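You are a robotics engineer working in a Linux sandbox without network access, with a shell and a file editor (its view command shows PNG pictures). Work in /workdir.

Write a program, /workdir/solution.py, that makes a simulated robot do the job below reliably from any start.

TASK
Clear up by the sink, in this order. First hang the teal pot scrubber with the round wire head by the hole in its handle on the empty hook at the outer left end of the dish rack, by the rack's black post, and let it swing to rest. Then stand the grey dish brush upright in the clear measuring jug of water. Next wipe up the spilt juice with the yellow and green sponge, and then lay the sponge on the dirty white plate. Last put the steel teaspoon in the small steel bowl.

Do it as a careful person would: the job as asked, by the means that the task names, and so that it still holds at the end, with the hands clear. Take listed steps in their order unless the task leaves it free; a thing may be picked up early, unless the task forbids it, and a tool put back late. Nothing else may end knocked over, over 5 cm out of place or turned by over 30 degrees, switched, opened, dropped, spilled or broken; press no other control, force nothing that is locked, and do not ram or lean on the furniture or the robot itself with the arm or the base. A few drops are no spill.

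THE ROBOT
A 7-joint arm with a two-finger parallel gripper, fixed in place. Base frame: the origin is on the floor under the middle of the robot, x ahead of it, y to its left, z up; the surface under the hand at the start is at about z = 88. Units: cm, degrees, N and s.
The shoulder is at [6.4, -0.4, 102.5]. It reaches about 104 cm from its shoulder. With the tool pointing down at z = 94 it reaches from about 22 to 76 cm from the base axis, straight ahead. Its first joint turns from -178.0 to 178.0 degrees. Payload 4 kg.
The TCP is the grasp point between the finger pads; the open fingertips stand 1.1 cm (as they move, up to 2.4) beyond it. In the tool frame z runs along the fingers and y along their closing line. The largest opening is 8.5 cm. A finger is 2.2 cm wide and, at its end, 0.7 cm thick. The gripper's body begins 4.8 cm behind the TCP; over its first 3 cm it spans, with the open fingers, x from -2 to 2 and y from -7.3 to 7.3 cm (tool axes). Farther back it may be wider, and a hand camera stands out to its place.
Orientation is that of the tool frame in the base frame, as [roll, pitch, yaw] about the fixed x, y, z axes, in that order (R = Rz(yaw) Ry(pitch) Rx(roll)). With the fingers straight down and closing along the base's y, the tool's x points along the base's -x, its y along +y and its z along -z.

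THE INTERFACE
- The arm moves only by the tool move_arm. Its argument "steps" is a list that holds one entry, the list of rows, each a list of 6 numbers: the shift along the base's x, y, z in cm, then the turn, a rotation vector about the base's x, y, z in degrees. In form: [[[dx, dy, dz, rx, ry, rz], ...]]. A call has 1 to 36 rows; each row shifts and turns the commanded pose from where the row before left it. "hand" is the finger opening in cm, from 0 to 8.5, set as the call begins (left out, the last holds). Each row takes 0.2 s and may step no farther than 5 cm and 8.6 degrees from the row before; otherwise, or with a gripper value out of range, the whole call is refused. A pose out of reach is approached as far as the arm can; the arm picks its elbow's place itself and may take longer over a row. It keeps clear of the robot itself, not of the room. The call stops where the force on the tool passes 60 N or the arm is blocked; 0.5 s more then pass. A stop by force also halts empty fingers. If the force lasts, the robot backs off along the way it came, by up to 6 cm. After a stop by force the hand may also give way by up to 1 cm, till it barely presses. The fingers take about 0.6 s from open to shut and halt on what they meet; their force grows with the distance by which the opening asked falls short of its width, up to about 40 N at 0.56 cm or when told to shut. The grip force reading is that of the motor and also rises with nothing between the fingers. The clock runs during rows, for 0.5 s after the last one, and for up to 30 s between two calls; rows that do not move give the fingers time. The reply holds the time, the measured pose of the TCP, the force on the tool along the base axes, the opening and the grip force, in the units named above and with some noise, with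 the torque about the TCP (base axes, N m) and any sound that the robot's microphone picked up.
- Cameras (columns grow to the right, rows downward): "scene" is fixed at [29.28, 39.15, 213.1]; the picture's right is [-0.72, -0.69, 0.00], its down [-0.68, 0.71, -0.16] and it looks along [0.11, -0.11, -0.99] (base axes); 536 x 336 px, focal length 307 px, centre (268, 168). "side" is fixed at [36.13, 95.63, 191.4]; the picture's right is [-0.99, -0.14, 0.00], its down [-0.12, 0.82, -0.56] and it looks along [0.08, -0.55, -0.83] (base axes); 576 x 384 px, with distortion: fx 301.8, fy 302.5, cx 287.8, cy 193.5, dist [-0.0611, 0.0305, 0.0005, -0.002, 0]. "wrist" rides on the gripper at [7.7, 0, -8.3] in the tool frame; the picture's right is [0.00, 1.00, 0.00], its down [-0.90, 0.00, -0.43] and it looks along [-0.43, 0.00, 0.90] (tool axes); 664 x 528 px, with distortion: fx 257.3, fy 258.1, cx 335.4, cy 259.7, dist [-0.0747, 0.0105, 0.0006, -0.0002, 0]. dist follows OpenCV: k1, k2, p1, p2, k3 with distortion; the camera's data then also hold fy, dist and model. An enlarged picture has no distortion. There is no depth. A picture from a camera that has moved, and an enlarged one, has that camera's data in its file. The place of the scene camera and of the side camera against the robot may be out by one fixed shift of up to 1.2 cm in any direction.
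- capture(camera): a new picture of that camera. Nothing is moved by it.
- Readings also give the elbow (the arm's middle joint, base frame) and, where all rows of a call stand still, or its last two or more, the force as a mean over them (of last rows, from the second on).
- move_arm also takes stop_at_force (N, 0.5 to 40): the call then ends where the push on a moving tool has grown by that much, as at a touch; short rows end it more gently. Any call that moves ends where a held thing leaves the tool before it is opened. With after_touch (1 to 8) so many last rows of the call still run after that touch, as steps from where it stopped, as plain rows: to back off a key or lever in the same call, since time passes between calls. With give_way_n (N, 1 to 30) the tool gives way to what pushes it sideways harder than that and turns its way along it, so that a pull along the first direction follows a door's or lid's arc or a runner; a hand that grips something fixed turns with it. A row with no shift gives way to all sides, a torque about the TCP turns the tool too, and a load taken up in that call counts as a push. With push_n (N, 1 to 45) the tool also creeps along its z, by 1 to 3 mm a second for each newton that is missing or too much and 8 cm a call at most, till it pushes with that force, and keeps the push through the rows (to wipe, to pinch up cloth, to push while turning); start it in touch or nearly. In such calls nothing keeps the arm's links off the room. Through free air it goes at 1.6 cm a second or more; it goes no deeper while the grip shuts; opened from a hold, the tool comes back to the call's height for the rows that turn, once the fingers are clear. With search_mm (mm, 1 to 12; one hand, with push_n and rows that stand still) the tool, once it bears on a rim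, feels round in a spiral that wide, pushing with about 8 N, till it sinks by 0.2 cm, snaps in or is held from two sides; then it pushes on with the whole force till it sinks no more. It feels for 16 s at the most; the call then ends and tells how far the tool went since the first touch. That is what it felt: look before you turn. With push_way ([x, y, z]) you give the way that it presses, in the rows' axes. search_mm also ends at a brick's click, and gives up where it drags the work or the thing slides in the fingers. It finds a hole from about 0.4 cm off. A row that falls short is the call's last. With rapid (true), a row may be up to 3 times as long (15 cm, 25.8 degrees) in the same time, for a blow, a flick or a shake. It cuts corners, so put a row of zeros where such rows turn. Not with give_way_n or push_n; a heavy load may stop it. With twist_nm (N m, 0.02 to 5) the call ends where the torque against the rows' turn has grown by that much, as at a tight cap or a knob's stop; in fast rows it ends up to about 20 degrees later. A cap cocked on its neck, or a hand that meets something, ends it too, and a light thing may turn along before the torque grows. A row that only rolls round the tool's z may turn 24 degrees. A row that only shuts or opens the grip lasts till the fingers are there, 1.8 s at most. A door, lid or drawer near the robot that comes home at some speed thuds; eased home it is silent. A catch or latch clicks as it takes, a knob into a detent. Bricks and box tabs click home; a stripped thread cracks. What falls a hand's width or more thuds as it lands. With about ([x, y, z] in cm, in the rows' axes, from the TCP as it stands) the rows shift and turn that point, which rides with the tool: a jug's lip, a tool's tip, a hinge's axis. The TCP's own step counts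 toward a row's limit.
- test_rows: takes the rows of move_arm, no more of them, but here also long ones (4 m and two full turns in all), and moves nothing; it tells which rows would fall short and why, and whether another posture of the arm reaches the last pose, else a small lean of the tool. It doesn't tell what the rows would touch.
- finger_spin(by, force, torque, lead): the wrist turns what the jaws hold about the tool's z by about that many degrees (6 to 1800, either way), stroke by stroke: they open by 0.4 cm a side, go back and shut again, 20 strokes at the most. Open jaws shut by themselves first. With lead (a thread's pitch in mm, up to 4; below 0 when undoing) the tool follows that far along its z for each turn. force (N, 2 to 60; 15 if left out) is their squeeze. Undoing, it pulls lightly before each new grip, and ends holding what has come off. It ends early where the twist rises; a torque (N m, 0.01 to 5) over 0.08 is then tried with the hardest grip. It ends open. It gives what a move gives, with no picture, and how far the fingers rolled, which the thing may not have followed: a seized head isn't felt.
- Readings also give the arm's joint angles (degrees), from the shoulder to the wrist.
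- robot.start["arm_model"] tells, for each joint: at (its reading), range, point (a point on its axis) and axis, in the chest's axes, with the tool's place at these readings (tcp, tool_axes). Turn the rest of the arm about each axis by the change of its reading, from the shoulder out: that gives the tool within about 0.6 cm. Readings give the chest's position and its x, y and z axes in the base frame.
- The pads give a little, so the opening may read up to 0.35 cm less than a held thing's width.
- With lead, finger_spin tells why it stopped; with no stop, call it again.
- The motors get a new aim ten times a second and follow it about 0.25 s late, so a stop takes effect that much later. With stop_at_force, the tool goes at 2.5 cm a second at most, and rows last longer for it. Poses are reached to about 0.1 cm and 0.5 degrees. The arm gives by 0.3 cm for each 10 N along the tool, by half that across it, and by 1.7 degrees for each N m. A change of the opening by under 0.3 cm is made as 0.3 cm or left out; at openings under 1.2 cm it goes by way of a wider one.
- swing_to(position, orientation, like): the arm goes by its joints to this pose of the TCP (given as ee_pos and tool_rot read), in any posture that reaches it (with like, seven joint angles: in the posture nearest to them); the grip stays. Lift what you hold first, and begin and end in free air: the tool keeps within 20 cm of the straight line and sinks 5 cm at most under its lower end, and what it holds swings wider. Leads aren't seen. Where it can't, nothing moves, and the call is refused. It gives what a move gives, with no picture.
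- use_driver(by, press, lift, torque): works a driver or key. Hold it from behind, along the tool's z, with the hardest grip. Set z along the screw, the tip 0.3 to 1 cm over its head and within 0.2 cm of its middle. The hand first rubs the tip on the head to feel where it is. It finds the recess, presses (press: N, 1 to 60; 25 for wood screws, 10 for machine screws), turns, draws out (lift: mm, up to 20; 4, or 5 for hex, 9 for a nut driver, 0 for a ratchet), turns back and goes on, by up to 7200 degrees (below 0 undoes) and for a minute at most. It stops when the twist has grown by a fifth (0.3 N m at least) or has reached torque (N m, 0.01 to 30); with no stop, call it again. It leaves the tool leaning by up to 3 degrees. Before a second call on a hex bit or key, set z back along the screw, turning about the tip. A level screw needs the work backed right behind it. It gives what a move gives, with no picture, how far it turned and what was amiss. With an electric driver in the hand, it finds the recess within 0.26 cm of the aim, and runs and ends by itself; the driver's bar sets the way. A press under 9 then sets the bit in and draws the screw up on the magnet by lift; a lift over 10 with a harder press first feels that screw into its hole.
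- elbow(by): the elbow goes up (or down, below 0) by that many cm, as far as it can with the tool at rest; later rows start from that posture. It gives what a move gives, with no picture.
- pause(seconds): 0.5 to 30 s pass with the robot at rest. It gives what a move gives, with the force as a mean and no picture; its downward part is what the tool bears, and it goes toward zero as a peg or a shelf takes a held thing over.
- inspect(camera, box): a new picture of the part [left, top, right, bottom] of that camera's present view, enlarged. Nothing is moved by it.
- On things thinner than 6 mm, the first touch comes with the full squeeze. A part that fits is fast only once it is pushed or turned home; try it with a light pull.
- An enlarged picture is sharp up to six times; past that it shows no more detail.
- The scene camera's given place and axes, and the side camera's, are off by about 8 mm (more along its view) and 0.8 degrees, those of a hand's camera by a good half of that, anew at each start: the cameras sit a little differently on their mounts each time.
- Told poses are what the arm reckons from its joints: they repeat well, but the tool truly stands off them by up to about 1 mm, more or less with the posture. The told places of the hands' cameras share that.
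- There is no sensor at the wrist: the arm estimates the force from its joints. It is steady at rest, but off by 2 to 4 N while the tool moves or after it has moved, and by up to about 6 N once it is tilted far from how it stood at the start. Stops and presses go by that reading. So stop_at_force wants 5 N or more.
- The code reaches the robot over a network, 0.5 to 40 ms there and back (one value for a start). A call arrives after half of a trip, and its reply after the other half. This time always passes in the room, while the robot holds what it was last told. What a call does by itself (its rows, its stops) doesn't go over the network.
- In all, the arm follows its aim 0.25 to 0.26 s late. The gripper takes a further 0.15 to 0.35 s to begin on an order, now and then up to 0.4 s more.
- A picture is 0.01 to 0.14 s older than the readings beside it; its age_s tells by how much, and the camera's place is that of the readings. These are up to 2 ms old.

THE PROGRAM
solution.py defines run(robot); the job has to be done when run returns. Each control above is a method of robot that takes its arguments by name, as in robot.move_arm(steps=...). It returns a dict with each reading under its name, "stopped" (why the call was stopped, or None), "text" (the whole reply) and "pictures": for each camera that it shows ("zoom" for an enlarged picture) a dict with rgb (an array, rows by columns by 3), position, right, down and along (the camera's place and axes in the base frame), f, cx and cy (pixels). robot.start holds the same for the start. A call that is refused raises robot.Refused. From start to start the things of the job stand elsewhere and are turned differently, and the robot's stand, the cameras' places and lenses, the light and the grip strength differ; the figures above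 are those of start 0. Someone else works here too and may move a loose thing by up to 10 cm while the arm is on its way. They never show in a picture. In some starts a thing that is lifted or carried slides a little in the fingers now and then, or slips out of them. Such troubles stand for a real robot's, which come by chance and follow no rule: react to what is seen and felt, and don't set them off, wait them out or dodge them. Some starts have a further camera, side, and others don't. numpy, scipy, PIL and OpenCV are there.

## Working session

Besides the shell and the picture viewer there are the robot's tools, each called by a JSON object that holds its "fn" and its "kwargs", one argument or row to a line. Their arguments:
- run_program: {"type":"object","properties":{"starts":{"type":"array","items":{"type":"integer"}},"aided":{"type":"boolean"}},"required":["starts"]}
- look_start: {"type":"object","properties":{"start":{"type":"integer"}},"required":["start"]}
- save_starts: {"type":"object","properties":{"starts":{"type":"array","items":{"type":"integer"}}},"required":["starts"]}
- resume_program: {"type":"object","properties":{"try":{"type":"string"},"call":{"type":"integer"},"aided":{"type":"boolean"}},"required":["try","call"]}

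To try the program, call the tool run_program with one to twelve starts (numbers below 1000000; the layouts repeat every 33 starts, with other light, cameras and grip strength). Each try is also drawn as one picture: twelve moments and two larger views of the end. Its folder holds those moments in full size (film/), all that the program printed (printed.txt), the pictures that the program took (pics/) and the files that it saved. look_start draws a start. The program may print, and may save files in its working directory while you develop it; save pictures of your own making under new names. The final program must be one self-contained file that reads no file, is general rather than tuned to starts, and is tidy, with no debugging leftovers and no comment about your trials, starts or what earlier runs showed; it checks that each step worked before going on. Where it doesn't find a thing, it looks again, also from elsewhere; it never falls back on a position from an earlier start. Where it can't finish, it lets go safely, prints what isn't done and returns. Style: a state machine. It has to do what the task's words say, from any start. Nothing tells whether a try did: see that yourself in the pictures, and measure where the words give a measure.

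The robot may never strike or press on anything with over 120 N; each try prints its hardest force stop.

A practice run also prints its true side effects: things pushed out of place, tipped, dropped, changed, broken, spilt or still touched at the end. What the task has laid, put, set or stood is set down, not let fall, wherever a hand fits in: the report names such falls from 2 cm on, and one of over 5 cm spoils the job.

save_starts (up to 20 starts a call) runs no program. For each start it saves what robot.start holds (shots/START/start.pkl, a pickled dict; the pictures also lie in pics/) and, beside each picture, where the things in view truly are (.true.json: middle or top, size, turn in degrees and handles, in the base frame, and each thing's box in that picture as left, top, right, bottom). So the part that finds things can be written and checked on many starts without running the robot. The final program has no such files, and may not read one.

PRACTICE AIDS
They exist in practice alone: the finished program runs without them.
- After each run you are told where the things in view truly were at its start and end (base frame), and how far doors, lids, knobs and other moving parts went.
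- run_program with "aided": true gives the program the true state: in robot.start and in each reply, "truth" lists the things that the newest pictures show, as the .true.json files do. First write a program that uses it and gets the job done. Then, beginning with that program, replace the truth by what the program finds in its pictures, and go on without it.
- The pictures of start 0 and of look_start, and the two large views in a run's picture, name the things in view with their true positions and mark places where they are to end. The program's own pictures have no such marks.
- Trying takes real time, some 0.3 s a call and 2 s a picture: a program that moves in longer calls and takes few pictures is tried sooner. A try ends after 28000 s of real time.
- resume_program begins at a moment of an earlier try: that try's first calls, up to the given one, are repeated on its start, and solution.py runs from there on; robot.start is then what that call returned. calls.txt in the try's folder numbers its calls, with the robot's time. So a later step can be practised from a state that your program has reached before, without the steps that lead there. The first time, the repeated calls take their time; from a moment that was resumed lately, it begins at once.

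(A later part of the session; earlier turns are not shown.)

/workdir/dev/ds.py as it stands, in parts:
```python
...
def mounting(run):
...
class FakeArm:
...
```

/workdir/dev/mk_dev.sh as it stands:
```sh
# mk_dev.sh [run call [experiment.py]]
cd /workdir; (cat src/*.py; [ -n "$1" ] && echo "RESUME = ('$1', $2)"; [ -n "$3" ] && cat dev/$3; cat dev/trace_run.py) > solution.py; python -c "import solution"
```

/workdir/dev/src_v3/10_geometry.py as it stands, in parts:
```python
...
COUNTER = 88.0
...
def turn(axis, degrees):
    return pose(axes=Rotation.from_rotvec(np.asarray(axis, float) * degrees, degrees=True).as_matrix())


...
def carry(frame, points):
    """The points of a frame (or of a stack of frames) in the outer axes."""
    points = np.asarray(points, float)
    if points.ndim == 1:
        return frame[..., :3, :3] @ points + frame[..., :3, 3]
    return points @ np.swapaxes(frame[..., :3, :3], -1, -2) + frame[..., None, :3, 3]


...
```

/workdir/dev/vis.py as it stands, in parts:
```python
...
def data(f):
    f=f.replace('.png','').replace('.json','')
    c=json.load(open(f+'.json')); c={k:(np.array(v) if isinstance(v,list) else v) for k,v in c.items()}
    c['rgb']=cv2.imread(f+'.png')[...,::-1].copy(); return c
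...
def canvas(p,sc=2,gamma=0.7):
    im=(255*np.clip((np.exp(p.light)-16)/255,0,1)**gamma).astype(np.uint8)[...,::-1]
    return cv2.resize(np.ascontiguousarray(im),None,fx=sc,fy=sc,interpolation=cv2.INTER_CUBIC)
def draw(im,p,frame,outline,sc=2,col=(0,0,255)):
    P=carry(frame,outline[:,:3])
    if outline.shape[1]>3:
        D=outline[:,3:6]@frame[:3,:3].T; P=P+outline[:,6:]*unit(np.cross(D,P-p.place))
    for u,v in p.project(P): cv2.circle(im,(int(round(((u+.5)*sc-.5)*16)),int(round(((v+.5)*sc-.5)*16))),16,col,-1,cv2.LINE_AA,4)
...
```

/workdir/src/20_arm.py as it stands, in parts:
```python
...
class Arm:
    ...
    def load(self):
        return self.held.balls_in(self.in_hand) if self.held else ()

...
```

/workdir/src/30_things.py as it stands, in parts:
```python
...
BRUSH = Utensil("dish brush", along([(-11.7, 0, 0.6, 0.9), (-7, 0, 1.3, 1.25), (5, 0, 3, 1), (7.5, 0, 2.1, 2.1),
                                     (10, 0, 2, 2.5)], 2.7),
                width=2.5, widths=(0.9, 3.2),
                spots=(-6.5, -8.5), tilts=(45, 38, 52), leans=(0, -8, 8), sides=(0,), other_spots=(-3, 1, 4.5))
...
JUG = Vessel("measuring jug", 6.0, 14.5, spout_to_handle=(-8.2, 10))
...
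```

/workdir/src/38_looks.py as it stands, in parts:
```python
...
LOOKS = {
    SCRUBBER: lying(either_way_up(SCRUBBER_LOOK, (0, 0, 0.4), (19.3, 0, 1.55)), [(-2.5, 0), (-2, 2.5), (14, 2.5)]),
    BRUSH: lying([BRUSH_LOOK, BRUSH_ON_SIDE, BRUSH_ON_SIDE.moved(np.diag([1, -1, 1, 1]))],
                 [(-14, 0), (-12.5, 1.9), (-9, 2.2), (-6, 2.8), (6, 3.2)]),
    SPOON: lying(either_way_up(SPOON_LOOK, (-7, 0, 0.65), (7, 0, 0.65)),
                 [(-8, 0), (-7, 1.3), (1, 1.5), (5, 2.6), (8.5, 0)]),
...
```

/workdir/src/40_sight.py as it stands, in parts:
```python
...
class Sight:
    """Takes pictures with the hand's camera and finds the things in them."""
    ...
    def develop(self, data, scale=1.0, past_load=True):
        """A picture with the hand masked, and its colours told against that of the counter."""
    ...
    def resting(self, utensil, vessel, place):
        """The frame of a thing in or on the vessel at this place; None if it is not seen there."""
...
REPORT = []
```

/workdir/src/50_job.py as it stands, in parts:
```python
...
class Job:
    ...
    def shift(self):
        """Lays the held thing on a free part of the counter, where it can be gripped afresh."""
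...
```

View /workdir/view/a.png

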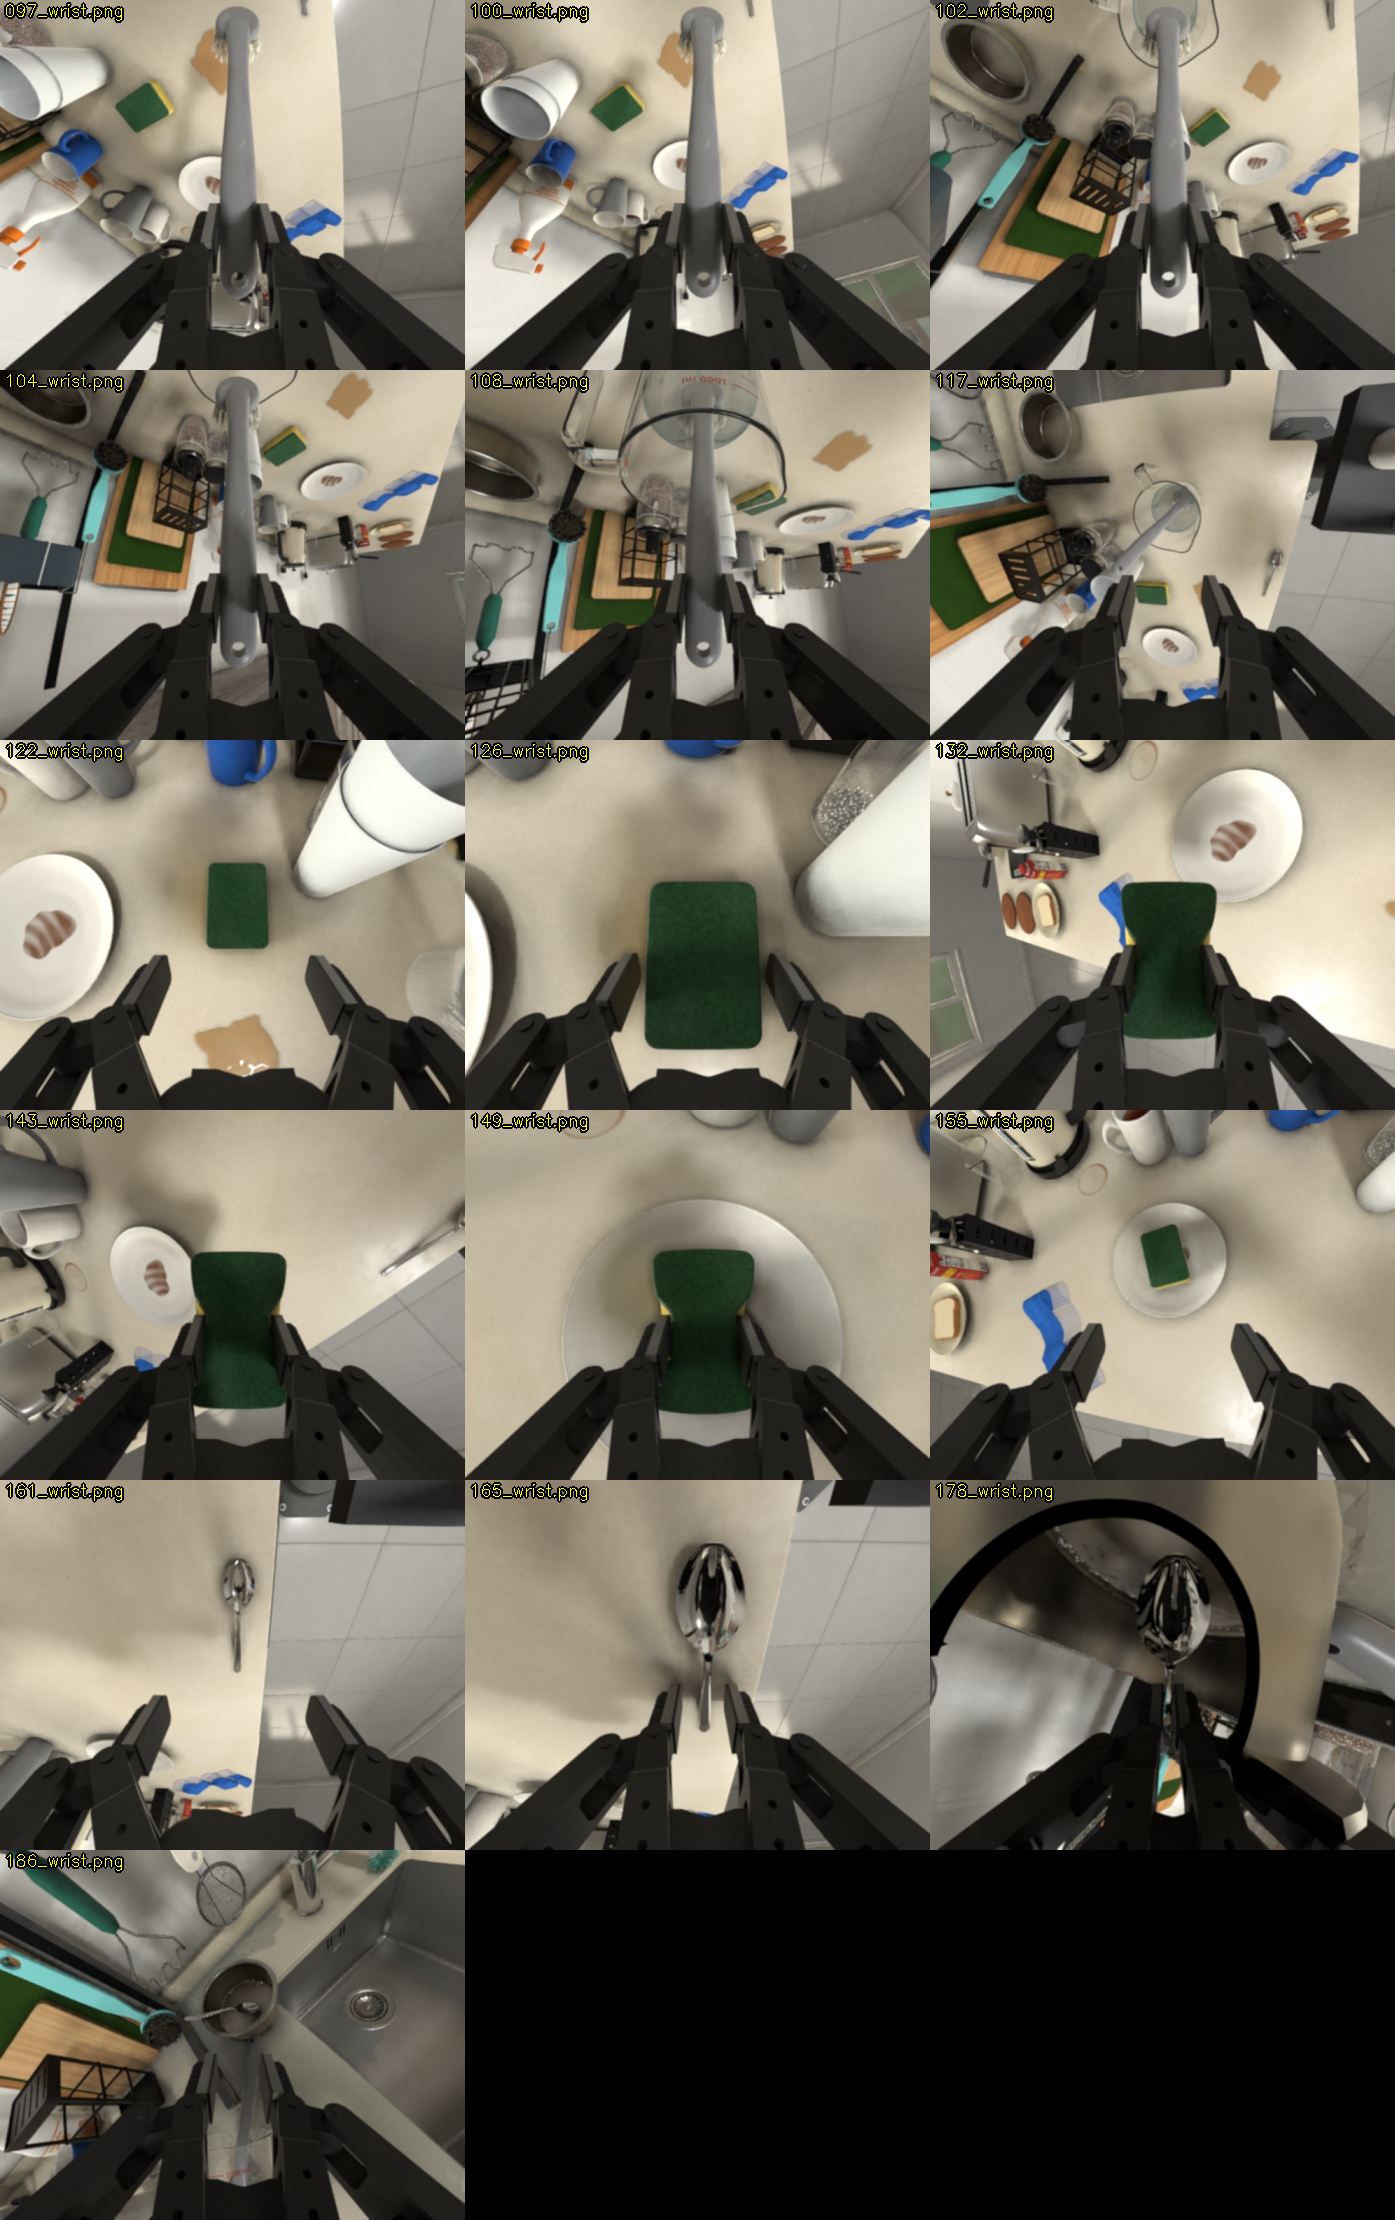

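```bash
cd /workdir; sh dev/mk_dev.sh; ls runs/059_start167/film; sed -n 1,45p dev/trace_run.py
```

```text
00_0s.png
01_29s.png
02_47s.png
03_59s.png
04_78s.png
05_101s.png
06_122s.png
07_152s.png
08_182s.png
09_203s.png
10_240s.png
11_281s.png

RESUME = globals().get('RESUME')
def run(robot):
    import time, json, sys
    log, known, now = [], {t['name']: t for t in robot.start.get('truth', [])}, {}
    trail = []
    NAMES = {'plate': 'lunch plate'}
    class Spy:
        Refused = robot.Refused; start = robot.start; calls = 0
        def __getattr__(s, name):
            def call(**k):
                Spy.calls += 1
                try: r = getattr(robot, name)(**k)
                except robot.Refused as e: trail.append(dict(call=Spy.calls, name=name, refused=str(e), like=k.get('like'))); raise
                if 'joint angles' in r: trail.append(dict(call=Spy.calls, name=name, q=list(map(float, r['joint angles'])), like=k.get('like'), f=list(map(float, r['ft_force'])), stopped=r.get('stopped'), opening=float(r['grip_width']), held=job.arm.held and job.arm.held.name))
                if name in ('capture', 'inspect'):
                    now.clear(); now.update({t['name']: t for t in r.get('truth', [])}); known.update(now)
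                    f = sys._getframe(2); st = []
                    while f: st.append(f.f_code.co_name); f = f.f_back
                    a = job.arm
                    log.append(dict(kind='zoom' if name == 'inspect' else 'wrist', stack=st[:5], step=job.step.words if job.left else '', truth=dict(now), known=dict(known), tool=a.tool.tolist(), opening=a.opening, held=a.held and a.held.name, in_hand=a.in_hand.tolist(), clock=r['clock'] if 'clock' in r else a.reading['clock'], places={k.name: None if v is None else v.tolist() for k, v in job.places.items()}, hook=None if job.hook is None else job.hook.tolist()))
                elif r.get('stopped') and 'as much as was asked' not in r['stopped']: say('STOPPED@%d(%s; %s %s q %s f %s)' % (Spy.calls, r['stopped'][:60], np.round(r['ee_pos']), np.round(r['tool_rot']), np.round(r['joint angles']), np.round(r['ft_force'])))
                return r
            return call
    line = []
    def say(t): line.append(t)
    import pickle, io, os
    spy = Spy(); THINGS = {t.name: t for t in LOOKS}
    class P(pickle.Pickler):
        def persistent_id(s, o):
            if o is spy: return 'robot'
            if isinstance(o, type) and globals().get(o.__name__) is o: return 'type' + o.__name__
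            if isinstance(o, (Utensil, Vessel)): return o.name
            if isinstance(o, Step): return 'step%d' % STEPS.index(o)
            if isinstance(o, Picture) and o is not job.sight.lens or getattr(o, '__name__', '') in ('g', 'held', 'badness', 'dropping', 'exp') or o is job.arm.reading or job.clutter and o is job.clutter.distance and o is not None: return 'none'
    class U(pickle.Unpickler):
        def persistent_load(s, i): return spy if i == 'robot' else None if i == 'none' else STEPS[int(i[4:])] if i[:4] == 'step' else globals()[i[4:]] if i[:4] == 'type' else THINGS[i]
    first = State.SURVEY
    if RESUME:
        job, name, known0 = U(__import__('gzip').open('/workdir/runs/%s/state_%d.pkl' % RESUME)).load(); first = State[name.upper()]; job.arm.reading = robot.start; Spy.calls = RESUME[1]; known.update(known0)
        for o in (job, job.sight, job.arm):
            for k in [k for k in vars(o) if hasattr(type(o), k)]: delattr(o, k)
        job.survey = lambda: first
        if job.arm.held: job.planner.risk = job.clutter.risk(tuple(job.planner.obstacles.values()))
    else:
```

{"fn": "run_program", "kwargs": {
  "starts": [167,161],
  "aided": true
}}

```text
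start 167: the program ran to its end; ended at 321 s after 188 calls; force stops 0; side effects: none; picture: runs/060_start167/film.png
truly, at the start (base frame, cm): pot scrubber middle [41.5, 17.9, 89.4], turned 0.0 degrees; can opener hook top [91.0, 8.0, 116.7], turned -90.0 degrees; dish brush middle [67.5, 47.2, 90.0], turned 1.0 degrees; sponge middle [64.0, 39.5, 89.6]; lunch plate middle [59.1, 63.2, 89.0], turned -86.0 degrees; teaspoon middle [32.5, 30.0, 88.7], turned -93.0 degrees; steel bowl middle [86.5, -5.0, 90.7], turned -90.0 degrees; measuring jug middle [57.0, 11.8, 95.2], turned -58.0 degrees
truly, at the end (base frame, cm): pot scrubber middle [90.7, 7.9, 105.3], turned 91.0 degrees; can opener hook top [91.0, 8.0, 116.7], turned -90.0 degrees; dish brush middle [57.9, 15.0, 99.8], turned -134.0 degrees; sponge middle [59.2, 63.2, 90.2]; lunch plate middle [59.1, 63.2, 89.0], turned -86.0 degrees; teaspoon middle [88.0, -8.2, 92.0], turned 110.0 degrees; steel bowl middle [86.5, -5.0, 90.7], turned -90.0 degrees; measuring jug middle [57.0, 11.8, 95.2], turned -58.0 degrees; patterned bowl middle [84.6, -5.9, 127.3], turned 94.0 degrees; rice bowl middle [84.6, -1.9, 128.1], turned -66.0 degrees; marbled dish middle [85.3, -11.8, 128.6], turned 96.0 degrees
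truly, parts that move: cutlery drawer slides from 0 (shut) to 420 (open) mm: 0 at the start, 0 to 0 on the way, 0 at the end; utensil drawer slides from 0 (shut) to 420 (open) mm: 0 at the start, 0 to 0 on the way, 0 at the end; spray bottle trigger turns from 0 (shut) to 20 (open) degrees: -0 at the start, -0 to -0 on the way, -0 at the end; tea drawer slides from 0 (shut) to 420 (open) mm: 0 at the start, 0 to 0 on the way, 0 at the end; kettle switch turns from 0 (shut) to 14 (open) degrees: 0 at the start, 0 to 0 on the way, 0 at the end; tap spout turns from 0 (shut) to 35 (open) degrees: 0 at the start, 0 to 0 on the way, 0 at the end; tap lever turns from 0 (shut) to 48 (open) degrees: 0 at the start, 0 to 0 on the way, 0 at the end
SURVEY@0 FIND_HOOK@10 PICK@20 STOPPED@34(stopped in row 5: the held thing left the tool; the commande; [42. 16. 96.] [180.   0. -90.] q [  25.   16.    0.  103.   -0.   60. -114.] f [-1. -0. -2.])
pick: the pot scrubber slipped out of the fingers
RECOVER@34 PICK@40 HANG@52 slid(0.3,7) CHECK@69 PICK@75 STAND@91 slid(1.6,4) CHECK@114 rest0.58 PICK@117 WIPE@129 CHECK@137 LAY@139 CHECK@148 rest0.98 PICK@150 PUT@162 g(0.0 0.00 3.8) CHECK@176 rest0.43 PARK@180 tilt 59 clock 321 cpu 34

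start 161: the program ran to its end; ended at 300 s after 189 calls; force stops 0; side effects: none; picture: runs/060_start161/film.png
truly, at the start (base frame, cm): pot scrubber middle [31.5, -7.1, 89.4], turned 0.0 degrees; can opener hook top [81.0, -17.0, 116.7], turned -90.0 degrees; dish brush middle [57.5, 40.5, 90.0], turned 66.0 degrees; sponge middle [50.0, 14.5, 89.6]; lunch plate middle [30.5, 33.7, 89.0], turned 98.0 degrees; teaspoon middle [21.9, 1.1, 88.7], turned 110.0 degrees; steel bowl middle [76.5, -30.0, 90.7], turned -90.0 degrees; plastic beaker middle [59.5, 4.6, 97.7], turned -90.0 degrees; plastic beaker middle [59.5, 4.6, 94.3], turned -90.0 degrees; sugar jar lid middle [66.7, 2.7, 98.1], turned -90.0 degrees; salt spoon middle [67.1, -4.3, 97.6], turned -115.0 degrees; salt jar lid middle [67.1, -4.3, 98.3], turned -90.0 degrees
truly, at the end (base frame, cm): pot scrubber middle [80.7, -16.9, 105.3], turned 90.0 degrees; can opener hook top [81.0, -17.0, 116.7], turned -90.0 degrees; dish brush middle [54.7, -17.5, 99.1], turned -21.0 degrees; sponge middle [30.5, 34.0, 90.2]; lunch plate middle [30.5, 33.7, 89.0], turned 98.0 degrees; teaspoon middle [76.3, -33.3, 92.0], turned 111.0 degrees; steel bowl middle [76.5, -30.0, 90.7], turned -90.0 degrees; measuring jug middle [57.2, -19.8, 95.2], turned -105.0 degrees; rice bowl middle [74.6, -26.9, 128.1], turned -66.0 degrees; patterned bowl middle [74.6, -30.9, 127.3], turned 94.0 degrees; marbled dish middle [75.3, -36.8, 128.6], turned 96.0 degrees; salt spoon middle [67.1, -4.3, 97.6], turned -115.0 degrees; salt jar lid middle [67.1, -4.3, 98.3], turned -90.0 degrees; plastic beaker middle [59.5, 4.6, 97.7], turned -90.0 degrees
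truly, parts that move: tap spout turns from 0 (shut) to 35 (open) degrees: 0 at the start, 0 to 0 on the way, 0 at the end; cutlery drawer slides from 0 (shut) to 420 (open) mm: 0 at the start, 0 to 0 on the way, 0 at the end; utensil drawer slides from 0 (shut) to 420 (open) mm: 0 at the start, 0 to 0 on the way, 0 at the end; spray bottle trigger turns from 0 (shut) to 20 (open) degrees: -0 at the start, -0 to -0 on the way, -0 at the end; tea drawer slides from 0 (shut) to 420 (open) mm: 0 at the start, 0 to 0 on the way, 0 at the end; kettle switch turns from 0 (shut) to 14 (open) degrees: 0 at the start, 0 to 0 on the way, 0 at the end; tap lever turns from 0 (shut) to 48 (open) degrees: 0 at the start, 0 to 0 on the way, 0 at the end
SURVEY@0 teaspoon? FIND_HOOK@11 PICK@21 STOPPED@34(stopped in row 5: the held thing left the tool; the commande; [32. -8. 96.] [-180.   -0.  -90.] q [-17.   1.   1. 123.   0.  56. -72.] f [ 2. -1. -0.])
pick: the pot scrubber slipped out of the fingers
RECOVER@34 PICK@38 HANG@49 CHECK@66 PICK@74 slid(1.2,3) STAND@89 slid(1.2,4) slid(1.1,4) slid(2.4,54) CHECK@112 rest0.47 PICK@119 WIPE@130 CHECK@139 LAY@141 CHECK@150 rest0.92 PICK@153 PUT@169 g(0.6 0.30 0.3) CHECK@181 rest0.39 PARK@185 tilt 122 clock 300 cpu 36
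```

```bash
cd /workdir/dev; cat replay.py; cat ../runs/059_start167/pics/117_wrist.json | head -c 900
```

```text
# replay.py run : the job on the recorded pictures of a run, with a kinematic arm, until they run out
from ds import *
class Replay:
    class Refused(Exception): pass
    def __init__(s,run,widths={}):
        n=int(run.split('start')[1]); s.start=pickle.load(open(f'shots/{n}/start.pkl','rb')); s.k=Kinematics(s.start)
        s.start['pictures']['wrist']=data(f'runs/{run}/pics/000_wrist')
        s.files=sorted((f for f in glob.glob(f'runs/{run}/pics/*.png') if not os.path.basename(f).startswith('000_')),key=lambda f:int(os.path.basename(f).split('_')[0]))
        s.q=np.radians(s.start['joint angles']); s.w=8.5; s.calls=0
    tool=property(lambda s:s.k.forward(s.q[None])[0][0])
    def rd(s,stopped=None):
        F=s.tool; s.calls+=1
        return {'ee_pos':F[:3,3],'tool_rot':Rotation.from_matrix(F[:3,:3]).as_euler('xyz',degrees=True),'joint angles':np.degrees(s.q),'grip_width':s.w,'finger_force':30,'stopped':stopped,'clock':0}
    def pause(s,seconds): return s.rd()
    def move_arm(s,steps,hand=None,stop_at_force=None):
        u=s.job.step.utensil
        if hand is not None: s.w=u.width-.1 if hand==0 else hand
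        F=s.tool
        for r in steps[0]:
            F=pose(F[:3,3]+r[:3],Rotation.from_rotvec(r[3:],degrees=True).as_matrix()@F[:3,:3]); s.q=s.k.track(F[None],s.q[None])[0][0]
        return s.rd('as much as was asked' if stop_at_force==5 else None)
    def swing_to(s,position,orientation,like): s.q=np.radians(like); return s.rd()
    def nxt(s,kind):
        if not s.files: raise Over
        f=s.files.pop(0); d=data(f); s.calls+=1
        T=pose(d['position'],np.column_stack([d['right'],d['down'],d['along']]))@inverse(CAMERA)
        print(s.calls,os.path.basename(f),kind,np.round(apart(T,s.tool),1))
        return {'pictures':{kind:d}}
    def capture(s,camera): return s.nxt('wrist')
    def inspect(s,camera,box): return s.nxt('zoom')
def replay(run,states):
    R=Replay(run); R.job=job=Job(R)
    for st in states: print(st,getattr(job,st)())
    return job
{"position": [48.4, 5.3, 132.57], "right": [-0.9695, 0.0272, -0.2438], "down": [-0.0747, 0.9138, 0.3992], "along": [0.2337, 0.4052, -0.8839], "f": 257.3, "cx": 335.4, "cy": 259.7, "fy": 258.1, "dist": [-0.0747, 0.0105, 0.0006, -0.0002, 0], "model": "radial", "age_s": 0.023}
```

```bash
cd /workdir/dev; export OMP_NUM_THREADS=1 OPENBLAS_NUM_THREADS=1; cat > t90.py <<'E'
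from ds import *
run='059_start167'
S=Sight.__new__(Sight); S.mounting=mounting(run); S.counter=S.worktop=None; S.arm=FakeArm(); S.arm.held=None
sc=json.load(open(f'runs/{run}/pics/000_scene.json')); p,d=np.array(sc['position']),np.array(sc['along']); S.middle=p+d*(COUNTER-p[2])/d[2]
S.develop(data(f'runs/{run}/pics/008_wrist')); S.arm.opening=4.5
p=S.develop(data(f'runs/{run}/pics/117_wrist')); S.picture=lambda past_load=True:p
jug=shift(57,11.8,COUNTER)@turn(Z,-58)@shift(-1.4)
F=S.resting(BRUSH,JUG,jug); print(REPORT,carry(F,[(10,0,2),(-11.7,0,0.6)]),jug[:3,3])
im=canvas(p,2,.8)
for o in LOOKS[BRUSH][0].outlines: draw(im,p,F,o,2)
cv2.imwrite('view/a.png',im[200:800,350:950])
E
python t90.py
```

```text
[('resting', 0.5601631999015808)] [[ 54.93  11.54  89.24]
 [ 65.    22.32 105.21]] [56.26 12.99 88.  ]
```

View /workdir/view/a.png

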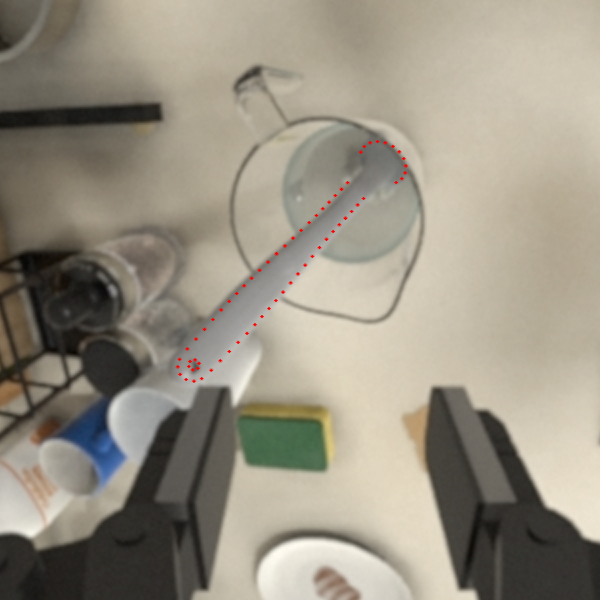

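```bash
cd /workdir; ls; wc -l src/*; cat src/40_sight.py
```

```text
dev
pics
runs
shots
solution.py
src
start0
view
  111 src/10_geometry.py
  399 src/20_arm.py
  245 src/30_things.py
  266 src/35_pictures.py
  100 src/38_looks.py
  279 src/40_sight.py
  546 src/50_job.py
 1946 total


# ---------------------------------------------------------------- seeing

def hand_hulls(opening):
    """Sets of points in the tool frame whose hulls cover the hand as its camera sees it."""
    half, tip = opening / 2, fingertip(opening)
    pad = lattice((-1.25, 1.25), (half - 0.15, half + 1.1), (tip + 0.15, tip - 4))
    link = np.vstack([lattice((-1.6, 1.6), (half, half + 2), (tip - 3.3, tip - 4.8)),
                      lattice((-2, 2), (half + 3,), (tip - 5.3,)), lattice((-2.1, 2.1), (1, 6), (-8,))])
    palm = np.vstack([lattice((-2, 2), (-4, 4), (-5.2,)), lattice((3.8,), (-3.5, 3.5), (-8,))])
    return [palm] + [part * (1, side, 1) for part in (pad, link) for side in (1, -1)]


def load_hulls(balls):
    """Sets of points whose hulls cover a row of balls."""
    corners = balls[:, None, :3] + (0.75 * balls[:, None, 3:] + 0.2) * lattice(*[(-1, 1)] * 3)
    return np.concatenate([corners[:-1], corners[1:]], axis=1)


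class Clutter:
    """Whatever else stands on the counter beside the rack: it may fill any column that no picture looks through."""
    TALLEST = 21

    def __init__(self, pictures, middle, rack):
        self.plan = Plan(pictures, middle, 70, 1.0)
        levels = self.plan.points + np.arange(self.TALLEST + 12)[:, None, None, None] * Z
        self.empty = np.zeros(levels.shape[:3], bool)
        for picture in pictures:
            counter = self.open_counter(picture)
            self.empty |= np.array([picture.sample(counter, picture.project(level)) > 0.5 for level in levels])
        x, y, _ = np.moveaxis(carry(inverse(rack), self.plan.points), -1, 0)
        self.top = worktop(rack).gap(self.plan.points) <= 0
        self.open = 1.0 * (ndimage.binary_erosion(self.empty[0]) & ndimage.binary_erosion(self.top, iterations=2))
        self.empty[0] |= (x < -36) | (y < 2.5)
        self.empty[self.TALLEST:] = True
        self.distance = None

    @staticmethod
    def open_counter(picture):
        """The pixels of the wide, smooth stretches that have the counter's colour."""
        smooth = (cv2.blur(picture.layer(Colour.BARE), (3, 3)) > 0.25) & (np.linalg.norm(picture.edges, axis=2) < 0.55)
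        labels = ndimage.label(ndimage.binary_erosion(smooth & (picture.clear > 0.5), iterations=2))[0]
        wide = np.bincount(labels.ravel()) > 2500
        return ndimage.binary_dilation(wide[labels] & (labels > 0), iterations=4).astype(np.float32)

    def forget(self, obstacle):
        """Takes a thing that is known otherwise out of the clutter."""
        self.empty[0] |= obstacle.gap(self.plan.points + Z) < 1.5
        self.distance = None

    def gap(self, points):
        if self.distance is None:
            self.empty[0] = ~ndimage.binary_opening(~self.empty[0], np.ones((3, 3)))
            free = np.logical_or.accumulate(self.empty)
            self.distance = ndimage.distance_transform_edt(free) - np.maximum(ndimage.distance_transform_edt(~free), 1)
        return self.plan.read(self.distance, points) + np.maximum(points[..., 2] - COUNTER - len(self.distance), 0)

    def bare(self, points):
        """Which rows of points lie wholly on dry, open counter."""
        return np.all(self.plan.read(self.open, points) > 0.9, axis=1)

    def risk(self, obstacles):
        """A function that tells how bad a fall from each point would be: least from low over the open counter."""
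        free = self.top & (Several(obstacles).gap(self.plan.points + 2.5 * Z) > 0)
        room = ndimage.distance_transform_edt(free) - ndimage.distance_transform_edt(~free)
        room = ndimage.gaussian_filter(room, 1.5)

        def badness(points):
            inside, height = self.plan.read(room, points), np.maximum(points[..., 2] - COUNTER, 0)
            return 0.5 + 0.5 * np.tanh((2 + height / 6 - inside) / 5) + np.maximum(-inside, 0) / 25 + height / 80
        return badness


class Sight:
    """Takes pictures with the hand's camera and finds the things in them."""

    def __init__(self, robot, arm):
        self.robot, self.arm = robot, arm
        scene, self.lens = robot.start["pictures"]["scene"], Picture(robot.start["pictures"]["wrist"], CAMERA)
        place, direction = np.array(scene["position"]), np.array(scene["along"])
        self.middle = place + direction * (COUNTER - place[2]) / direction[2]
        self.mounting, self.counter, self.worktop = self.calibrate(self.lens), None, None

    @staticmethod
    def calibrate(picture):
        """The camera's true frame on the tool, from where the wide-open finger pads show."""
        offsets = np.pad(lattice(*[np.linspace(-1.2, 1.2, 25)] * 3) * (1, 1, 1.5), ((0, 0), (0, 3)))
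        frames, score = picture.frame @ moves(offsets) @ inverse(CAMERA), rating(PADS, [picture])
        return inverse(refine(score, frames[np.argmax(score(frames))], (0.06, 0.06, 0.06, 0, 0, 0))[0]) @ picture.frame

    def develop(self, data, scale=1.0, past_load=True):
        """A picture with the hand masked, and its colours told against that of the counter."""
        picture, hulls = Picture(data, self.mounting, scale), hand_hulls(self.arm.opening)
        if past_load and self.arm.held:
            hulls += list(load_hulls(self.arm.load))
        for hull in hulls:
            picture.hide(carry(picture.tool, hull))
        if self.counter is None:
            pixels = picture.project(Plan([], self.middle, 18).points)
            light, clear = picture.sample(picture.light, pixels), picture.sample(picture.clear, pixels)
            self.counter = np.median(light[clear > 0.9], axis=0)
        picture.tone, picture.worktop = (picture.light - self.counter) @ TONE, self.worktop
        return picture

    def picture(self, past_load=True):
        return self.develop(self.robot.capture(camera="wrist")["pictures"]["wrist"], past_load=past_load)

    def enlarged(self, point, half):
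        """An enlarged picture that shows so many cm to either side of a point."""
        local, size = carry(inverse(self.arm.tool @ self.mounting), point), np.array(self.lens.clear.shape[::-1])
        reach = size * np.clip(self.lens.focal[1] * half / max(local[2], 1) / size[1], 1 / 12, 1 / 2)
        centre = np.clip(self.lens.project(carry(self.lens.frame, local)), reach, size - reach)
        corners = np.r_[centre - reach, centre + reach].astype(int).tolist()
        return self.develop(self.robot.inspect(camera="wrist", box=corners)["pictures"]["zoom"], 0.5)

    # ------------------------------------------------------------ things on the counter

    def fitted(self, thing, pictures, frame):
        """The frame on the counter near this one at which a thing best fits the pictures, and its score."""
        frame = shift(*frame[:2, 3], COUNTER) @ turn(Z, heading(frame[:3, 0]))
        fits, middle, head = [], LOOKS[thing][0].middle, LOOKS[thing][0].outlines[-1][:, :3].mean(axis=0)
        turns = moves(np.pad(np.arange(0, 360, 3.0)[:, None], ((0, 0), (5, 0))))
        turned = np.vstack([frame @ pose(pivot) @ turns @ pose(-pivot) for pivot in (middle, head)])
        borne = 1.0
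        if isinstance(thing, Utensil):
            borne = np.mean(1 / (1 + self.worktop.gap(carry(turned, thing.balls[:, :3] * (1, 1, 0))) ** 2), axis=1)
        for look in LOOKS[thing]:
            score = rating(look.alone, pictures)
            found = refine(score, turned[np.argmax(score(turned) * borne)], (0.5, 0.5, 0, 0, 0, 2.5), middle)[0]
            fits.append((found @ ON_EDGE if look.tipped else found, rating(look, pictures)(found[None])[0]))
        return best(fits)

    def exposed(self, thing, plan, pictures):
        """The cells of a plan on which a thing can lie, and which no other thing hides in all the pictures."""
        others = {name: obstacle for name, obstacle in self.arm.planner.obstacles.items() if name != thing.name}
        known = Several([obstacle for name, obstacle in others.items() if name not in ("clutter", PLATE.name)])
        rays = np.array([(picture.place - plan.points) / (picture.place[2] - COUNTER) for picture in pictures])
        seen = known.gap(plan.points + 2.5 * rays) > 1
        for height in (7, 11, 15):
            seen &= Several(others.values()).gap(plan.points + height * rays) > 0
        return seen.any(axis=0) & (self.worktop.gap(plan.points) < 1) & (others["wall"].gap(plan.points) > 11)

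    def candidates(self, thing, pictures, near=None):
        """The three frames on the counter at which a thing most likely is, with their scores."""
        plan = Plan(pictures, self.middle, 60) if near is None else Plan(pictures, near[:2, 3], 24)

        def merit(fit):
            return fit[1] if near is None else fit[1] / (1 + (apart(fit[0], near)[0] / 25) ** 2)

        allowed = self.exposed(thing, plan, pictures) if isinstance(thing, Utensil) else None
        yaws = YAWS.get(thing, range(0, 360, 6))
        rough = [refine(rating(look, pictures), frame, (0.6, 0.6, 0, 0, 0, 4), look.middle, 80, 5)
                 for look in unlike(thing) for frame in plan.likely(look, yaws, 6, allowed)]
        fits = [self.fitted(thing, pictures, frame) for frame, _ in sorted(rough, key=merit)[-3:]]
        return sorted(fits, key=merit, reverse=True)

    def locate(self, thing, pictures):
        """The frame of a thing that may be anywhere on the counter; None unless the pictures show it plainly."""
        frame, score = self.candidates(thing, pictures)[0]
        return frame if score > PLAIN[thing] else None

    def search(self, thing, near=None):
        """The frame of a thing as it is seen from here, with a closer look at doubtful places; None if it is not."""
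        look = LOOKS[thing][0]
        for frame, score in self.candidates(thing, [self.picture()], near):
            if ENOUGH[thing] / 3 < score < PLAIN[thing]:
                frame, score = self.fitted(thing, [self.enlarged(carry(frame, look.middle), look.reach + 3)], frame)
            if score > ENOUGH[thing]:
                flipped = thing is SPONGE and near is not None and frame[:3, 0] @ near[:3, 0] < 0
                return frame @ turn(Z, 180) if flipped else frame
        return None

    def gone(self, thing, frame):
        """Whether a new picture shows that a thing is not at this frame, or that it is farther along its own axis."""
        picture, looks = self.picture(), [look.alone for look in LOOKS[thing] if not look.tipped]
        slid, fits = frame @ moves(lattice(np.arange(-10, 10.1, 0.4), (-0.6, 0, 0.6), *[(0,)] * 3, (-5, 0, 5))), []
        for look in looks:
            score = rating(look, [picture])
            for guess, odds in ((frame, 1), (slid[np.argmax(score(slid))], 0.8)):
                found, fit = refine(score, guess, (0.4, 0.4, 0, 0, 0, 2), look.middle)
                fits.append((found, odds * fit))
        (found, score), seen = best(fits), picture.in_view(frame[None], looks[0])[0]
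        REPORT.append((thing.name, seen, score, apart(found, frame)))
        return seen > 0.6 and (score < STILL_THERE[thing] * seen or apart(found, frame)[0] > 1.5)

    def rack(self, pictures):
        """The frame of the dish rack, from its black foot and post and the sink by it; None if they are not seen."""
        frame, score = best(
            refine(rating(SINK_BY_RACK, pictures, 1), frame, (1, 1, 0, 0, 0, 2), SINK_BY_RACK.middle)
            for frame in Plan(pictures, self.middle, 80, 1.0).likely(SINK_BY_RACK, range(0, 360, 4), 5))
        return refine(rating(RACK, pictures, 1), frame, (0.5, 0.3, 0, 0, 0, 0))[0] if score > 0.6 else None

    @staticmethod
    def stains(plan):
        """The masks of the patches in a plan that have the juice's colour."""
        labels, count = ndimage.label(ndimage.binary_opening(plan.layer(Colour.JUICE, unseen=0) > 0.35))
        return [labels == label + 1 for label in range(count)]

    def spill(self, pictures):
        """The points of the largest patch of juice with bare counter all round it; None if there is none."""
        plan = Plan(pictures, self.middle, 60)
        bare, patches = plan.layer(Colour.BARE) * (self.worktop.gap(plan.points) <= 0), []
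        for stain in self.stains(plan):
            border = ndimage.binary_dilation(stain, iterations=5) & ~ndimage.binary_dilation(stain, iterations=2)
            if 8 < stain.sum() * plan.cell ** 2 < 200 and np.median(bare[border]) > 0.5:
                patches.append(plan.points[stain])
        return max(patches, key=len, default=None)

    def traces(self, spill):
        """The points of a spill and its surroundings that are not seen to be clean; None if there are none."""
        picture = self.picture()
        plan = Plan([picture], spill.mean(axis=0), 11, 0.25)
        hidden = spill[picture.sample(picture.clear, picture.project(spill[None]))[0] < 0.5]
        patches = [plan.points[stain] for stain in self.stains(plan) if stain.sum() * plan.cell ** 2 > 0.7]
        return np.vstack([*patches, hidden]) if patches or len(hidden) > len(spill) / 5 else None

    # ------------------------------------------------------------ things off the counter

    @staticmethod
    def hook(pictures, guess):
        """The frame of the empty hook's tip; None if it is not seen near the guess."""
        frame = refine(rating(HOOK, pictures, 1), guess, (1.3, 0.8, 0.5, 0, 0, 0), count=4000, rounds=6)[0]
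        frame, score = refine(rating(HOOK, pictures, 1), frame, (0.1, 0.05, 0.05, 0, 0, 0))
        return frame if score > 0.56 * len(pictures) else None

    def hold(self, utensil, in_hand):
        """A held thing's frame on the tool, as it has slid or even swung round between the pads."""
        picture, pads = self.picture(past_load=False), Z * (fingertip(self.arm.opening) - 1)
        looks, (colour, margins) = [look.alone for look in LOOKS[utensil]], MARGINS[utensil]

        def fit(rate, guesses):
            def score(frames):
                off_the_pads = Balls(utensil.balls).gap(carry(inverse(frames) @ picture.tool, pads))
                swing = np.sum((frames[:, :3, 0] - (picture.tool @ in_hand)[:3, 0]) ** 2, axis=1)
                return rate(frames) / (1 + 2 * np.maximum(off_the_pads - 0.1, 0) ** 2 + np.minimum(8 * swing, 0.15))

            guess = guesses[np.argmax(score(picture.tool @ guesses))]
            return refine(score, picture.tool @ guess, PLAY[utensil], carry(inverse(guess), pads), 500, 14)

        def bounded(frames):
            """For each frame, how well the thing's colour ends where the thing does; low if it is seen end-on."""
            length = np.ptp(picture.project(carry(frames, utensil.balls[:, :3]))[..., 1], axis=1) / picture.focal[1]
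            return np.minimum(length / 0.5, 1) * np.prod(
                [1 - 0.8 * picture.share(frames, colour, points) for points in margins], axis=0)

        def any_way(look):
            return lambda frames: picture.rate(frames, replace(look, flat=False)) * bounded(frames)

        frame, score = best(fit(rating(look, [picture]), in_hand[None]) for look in looks)
        REPORT.append((utensil.name, score))
        if score < IN_HAND[utensil]:
            slides = carry(inverse(in_hand), pads)[0] - np.arange(*utensil.balls[[0, -2], 0], 0.5)
            swung = np.array([pose(pads) @ turn(Y, angle) @ pose(-pads) @ in_hand for angle in range(-105, 106, 3)])
            guesses = np.vstack([swung @ shift(slide) for slide in slides])
            other, more = best(fit(any_way(look), guesses) for look in looks)
            REPORT.append(('wide', more))
            frame = other if more > 1.35 * score * bounded(frame[None])[0] else frame
        return inverse(picture.tool) @ frame

    def hanging(self, hook):
        """The frame of the scrubber on the hook; None if it is not seen there."""
        frame, score = refine(rating(SCRUBBER_LOOK, [self.picture()]), on_hook(hook, 1.3, -1.25, 0),
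                              (0.2, 0.2, 0.3, 15, 6, 6), HOLE[:3, 3], 400)
        REPORT.append(('hanging', score))
        return frame if score > ENOUGH[SCRUBBER] else None

    def resting(self, utensil, vessel, place):
        """The frame of a thing in or on the vessel at this place; None if it is not seen there."""
        picture = self.picture()
        place = self.fitted(vessel, [picture], place)[0]
        looks = [look.alone for look in unlike(utensil) if not look.tipped]
        (frame, score), *rivals = (
            best(refine(rating(look, [picture]), place @ frames[index], (0.4, 0.4, 0.3, 10, 3, 3), look.middle)
                 for look in looks for index in np.argsort(-picture.rate(place @ frames, look))[:5])
            for frames in resting_frames(utensil))
        REPORT.append(('resting', score))
        return frame if score > AT_REST[utensil] and all(score > 0.85 * rival for _, rival in rivals) else None
REPORT = []
```

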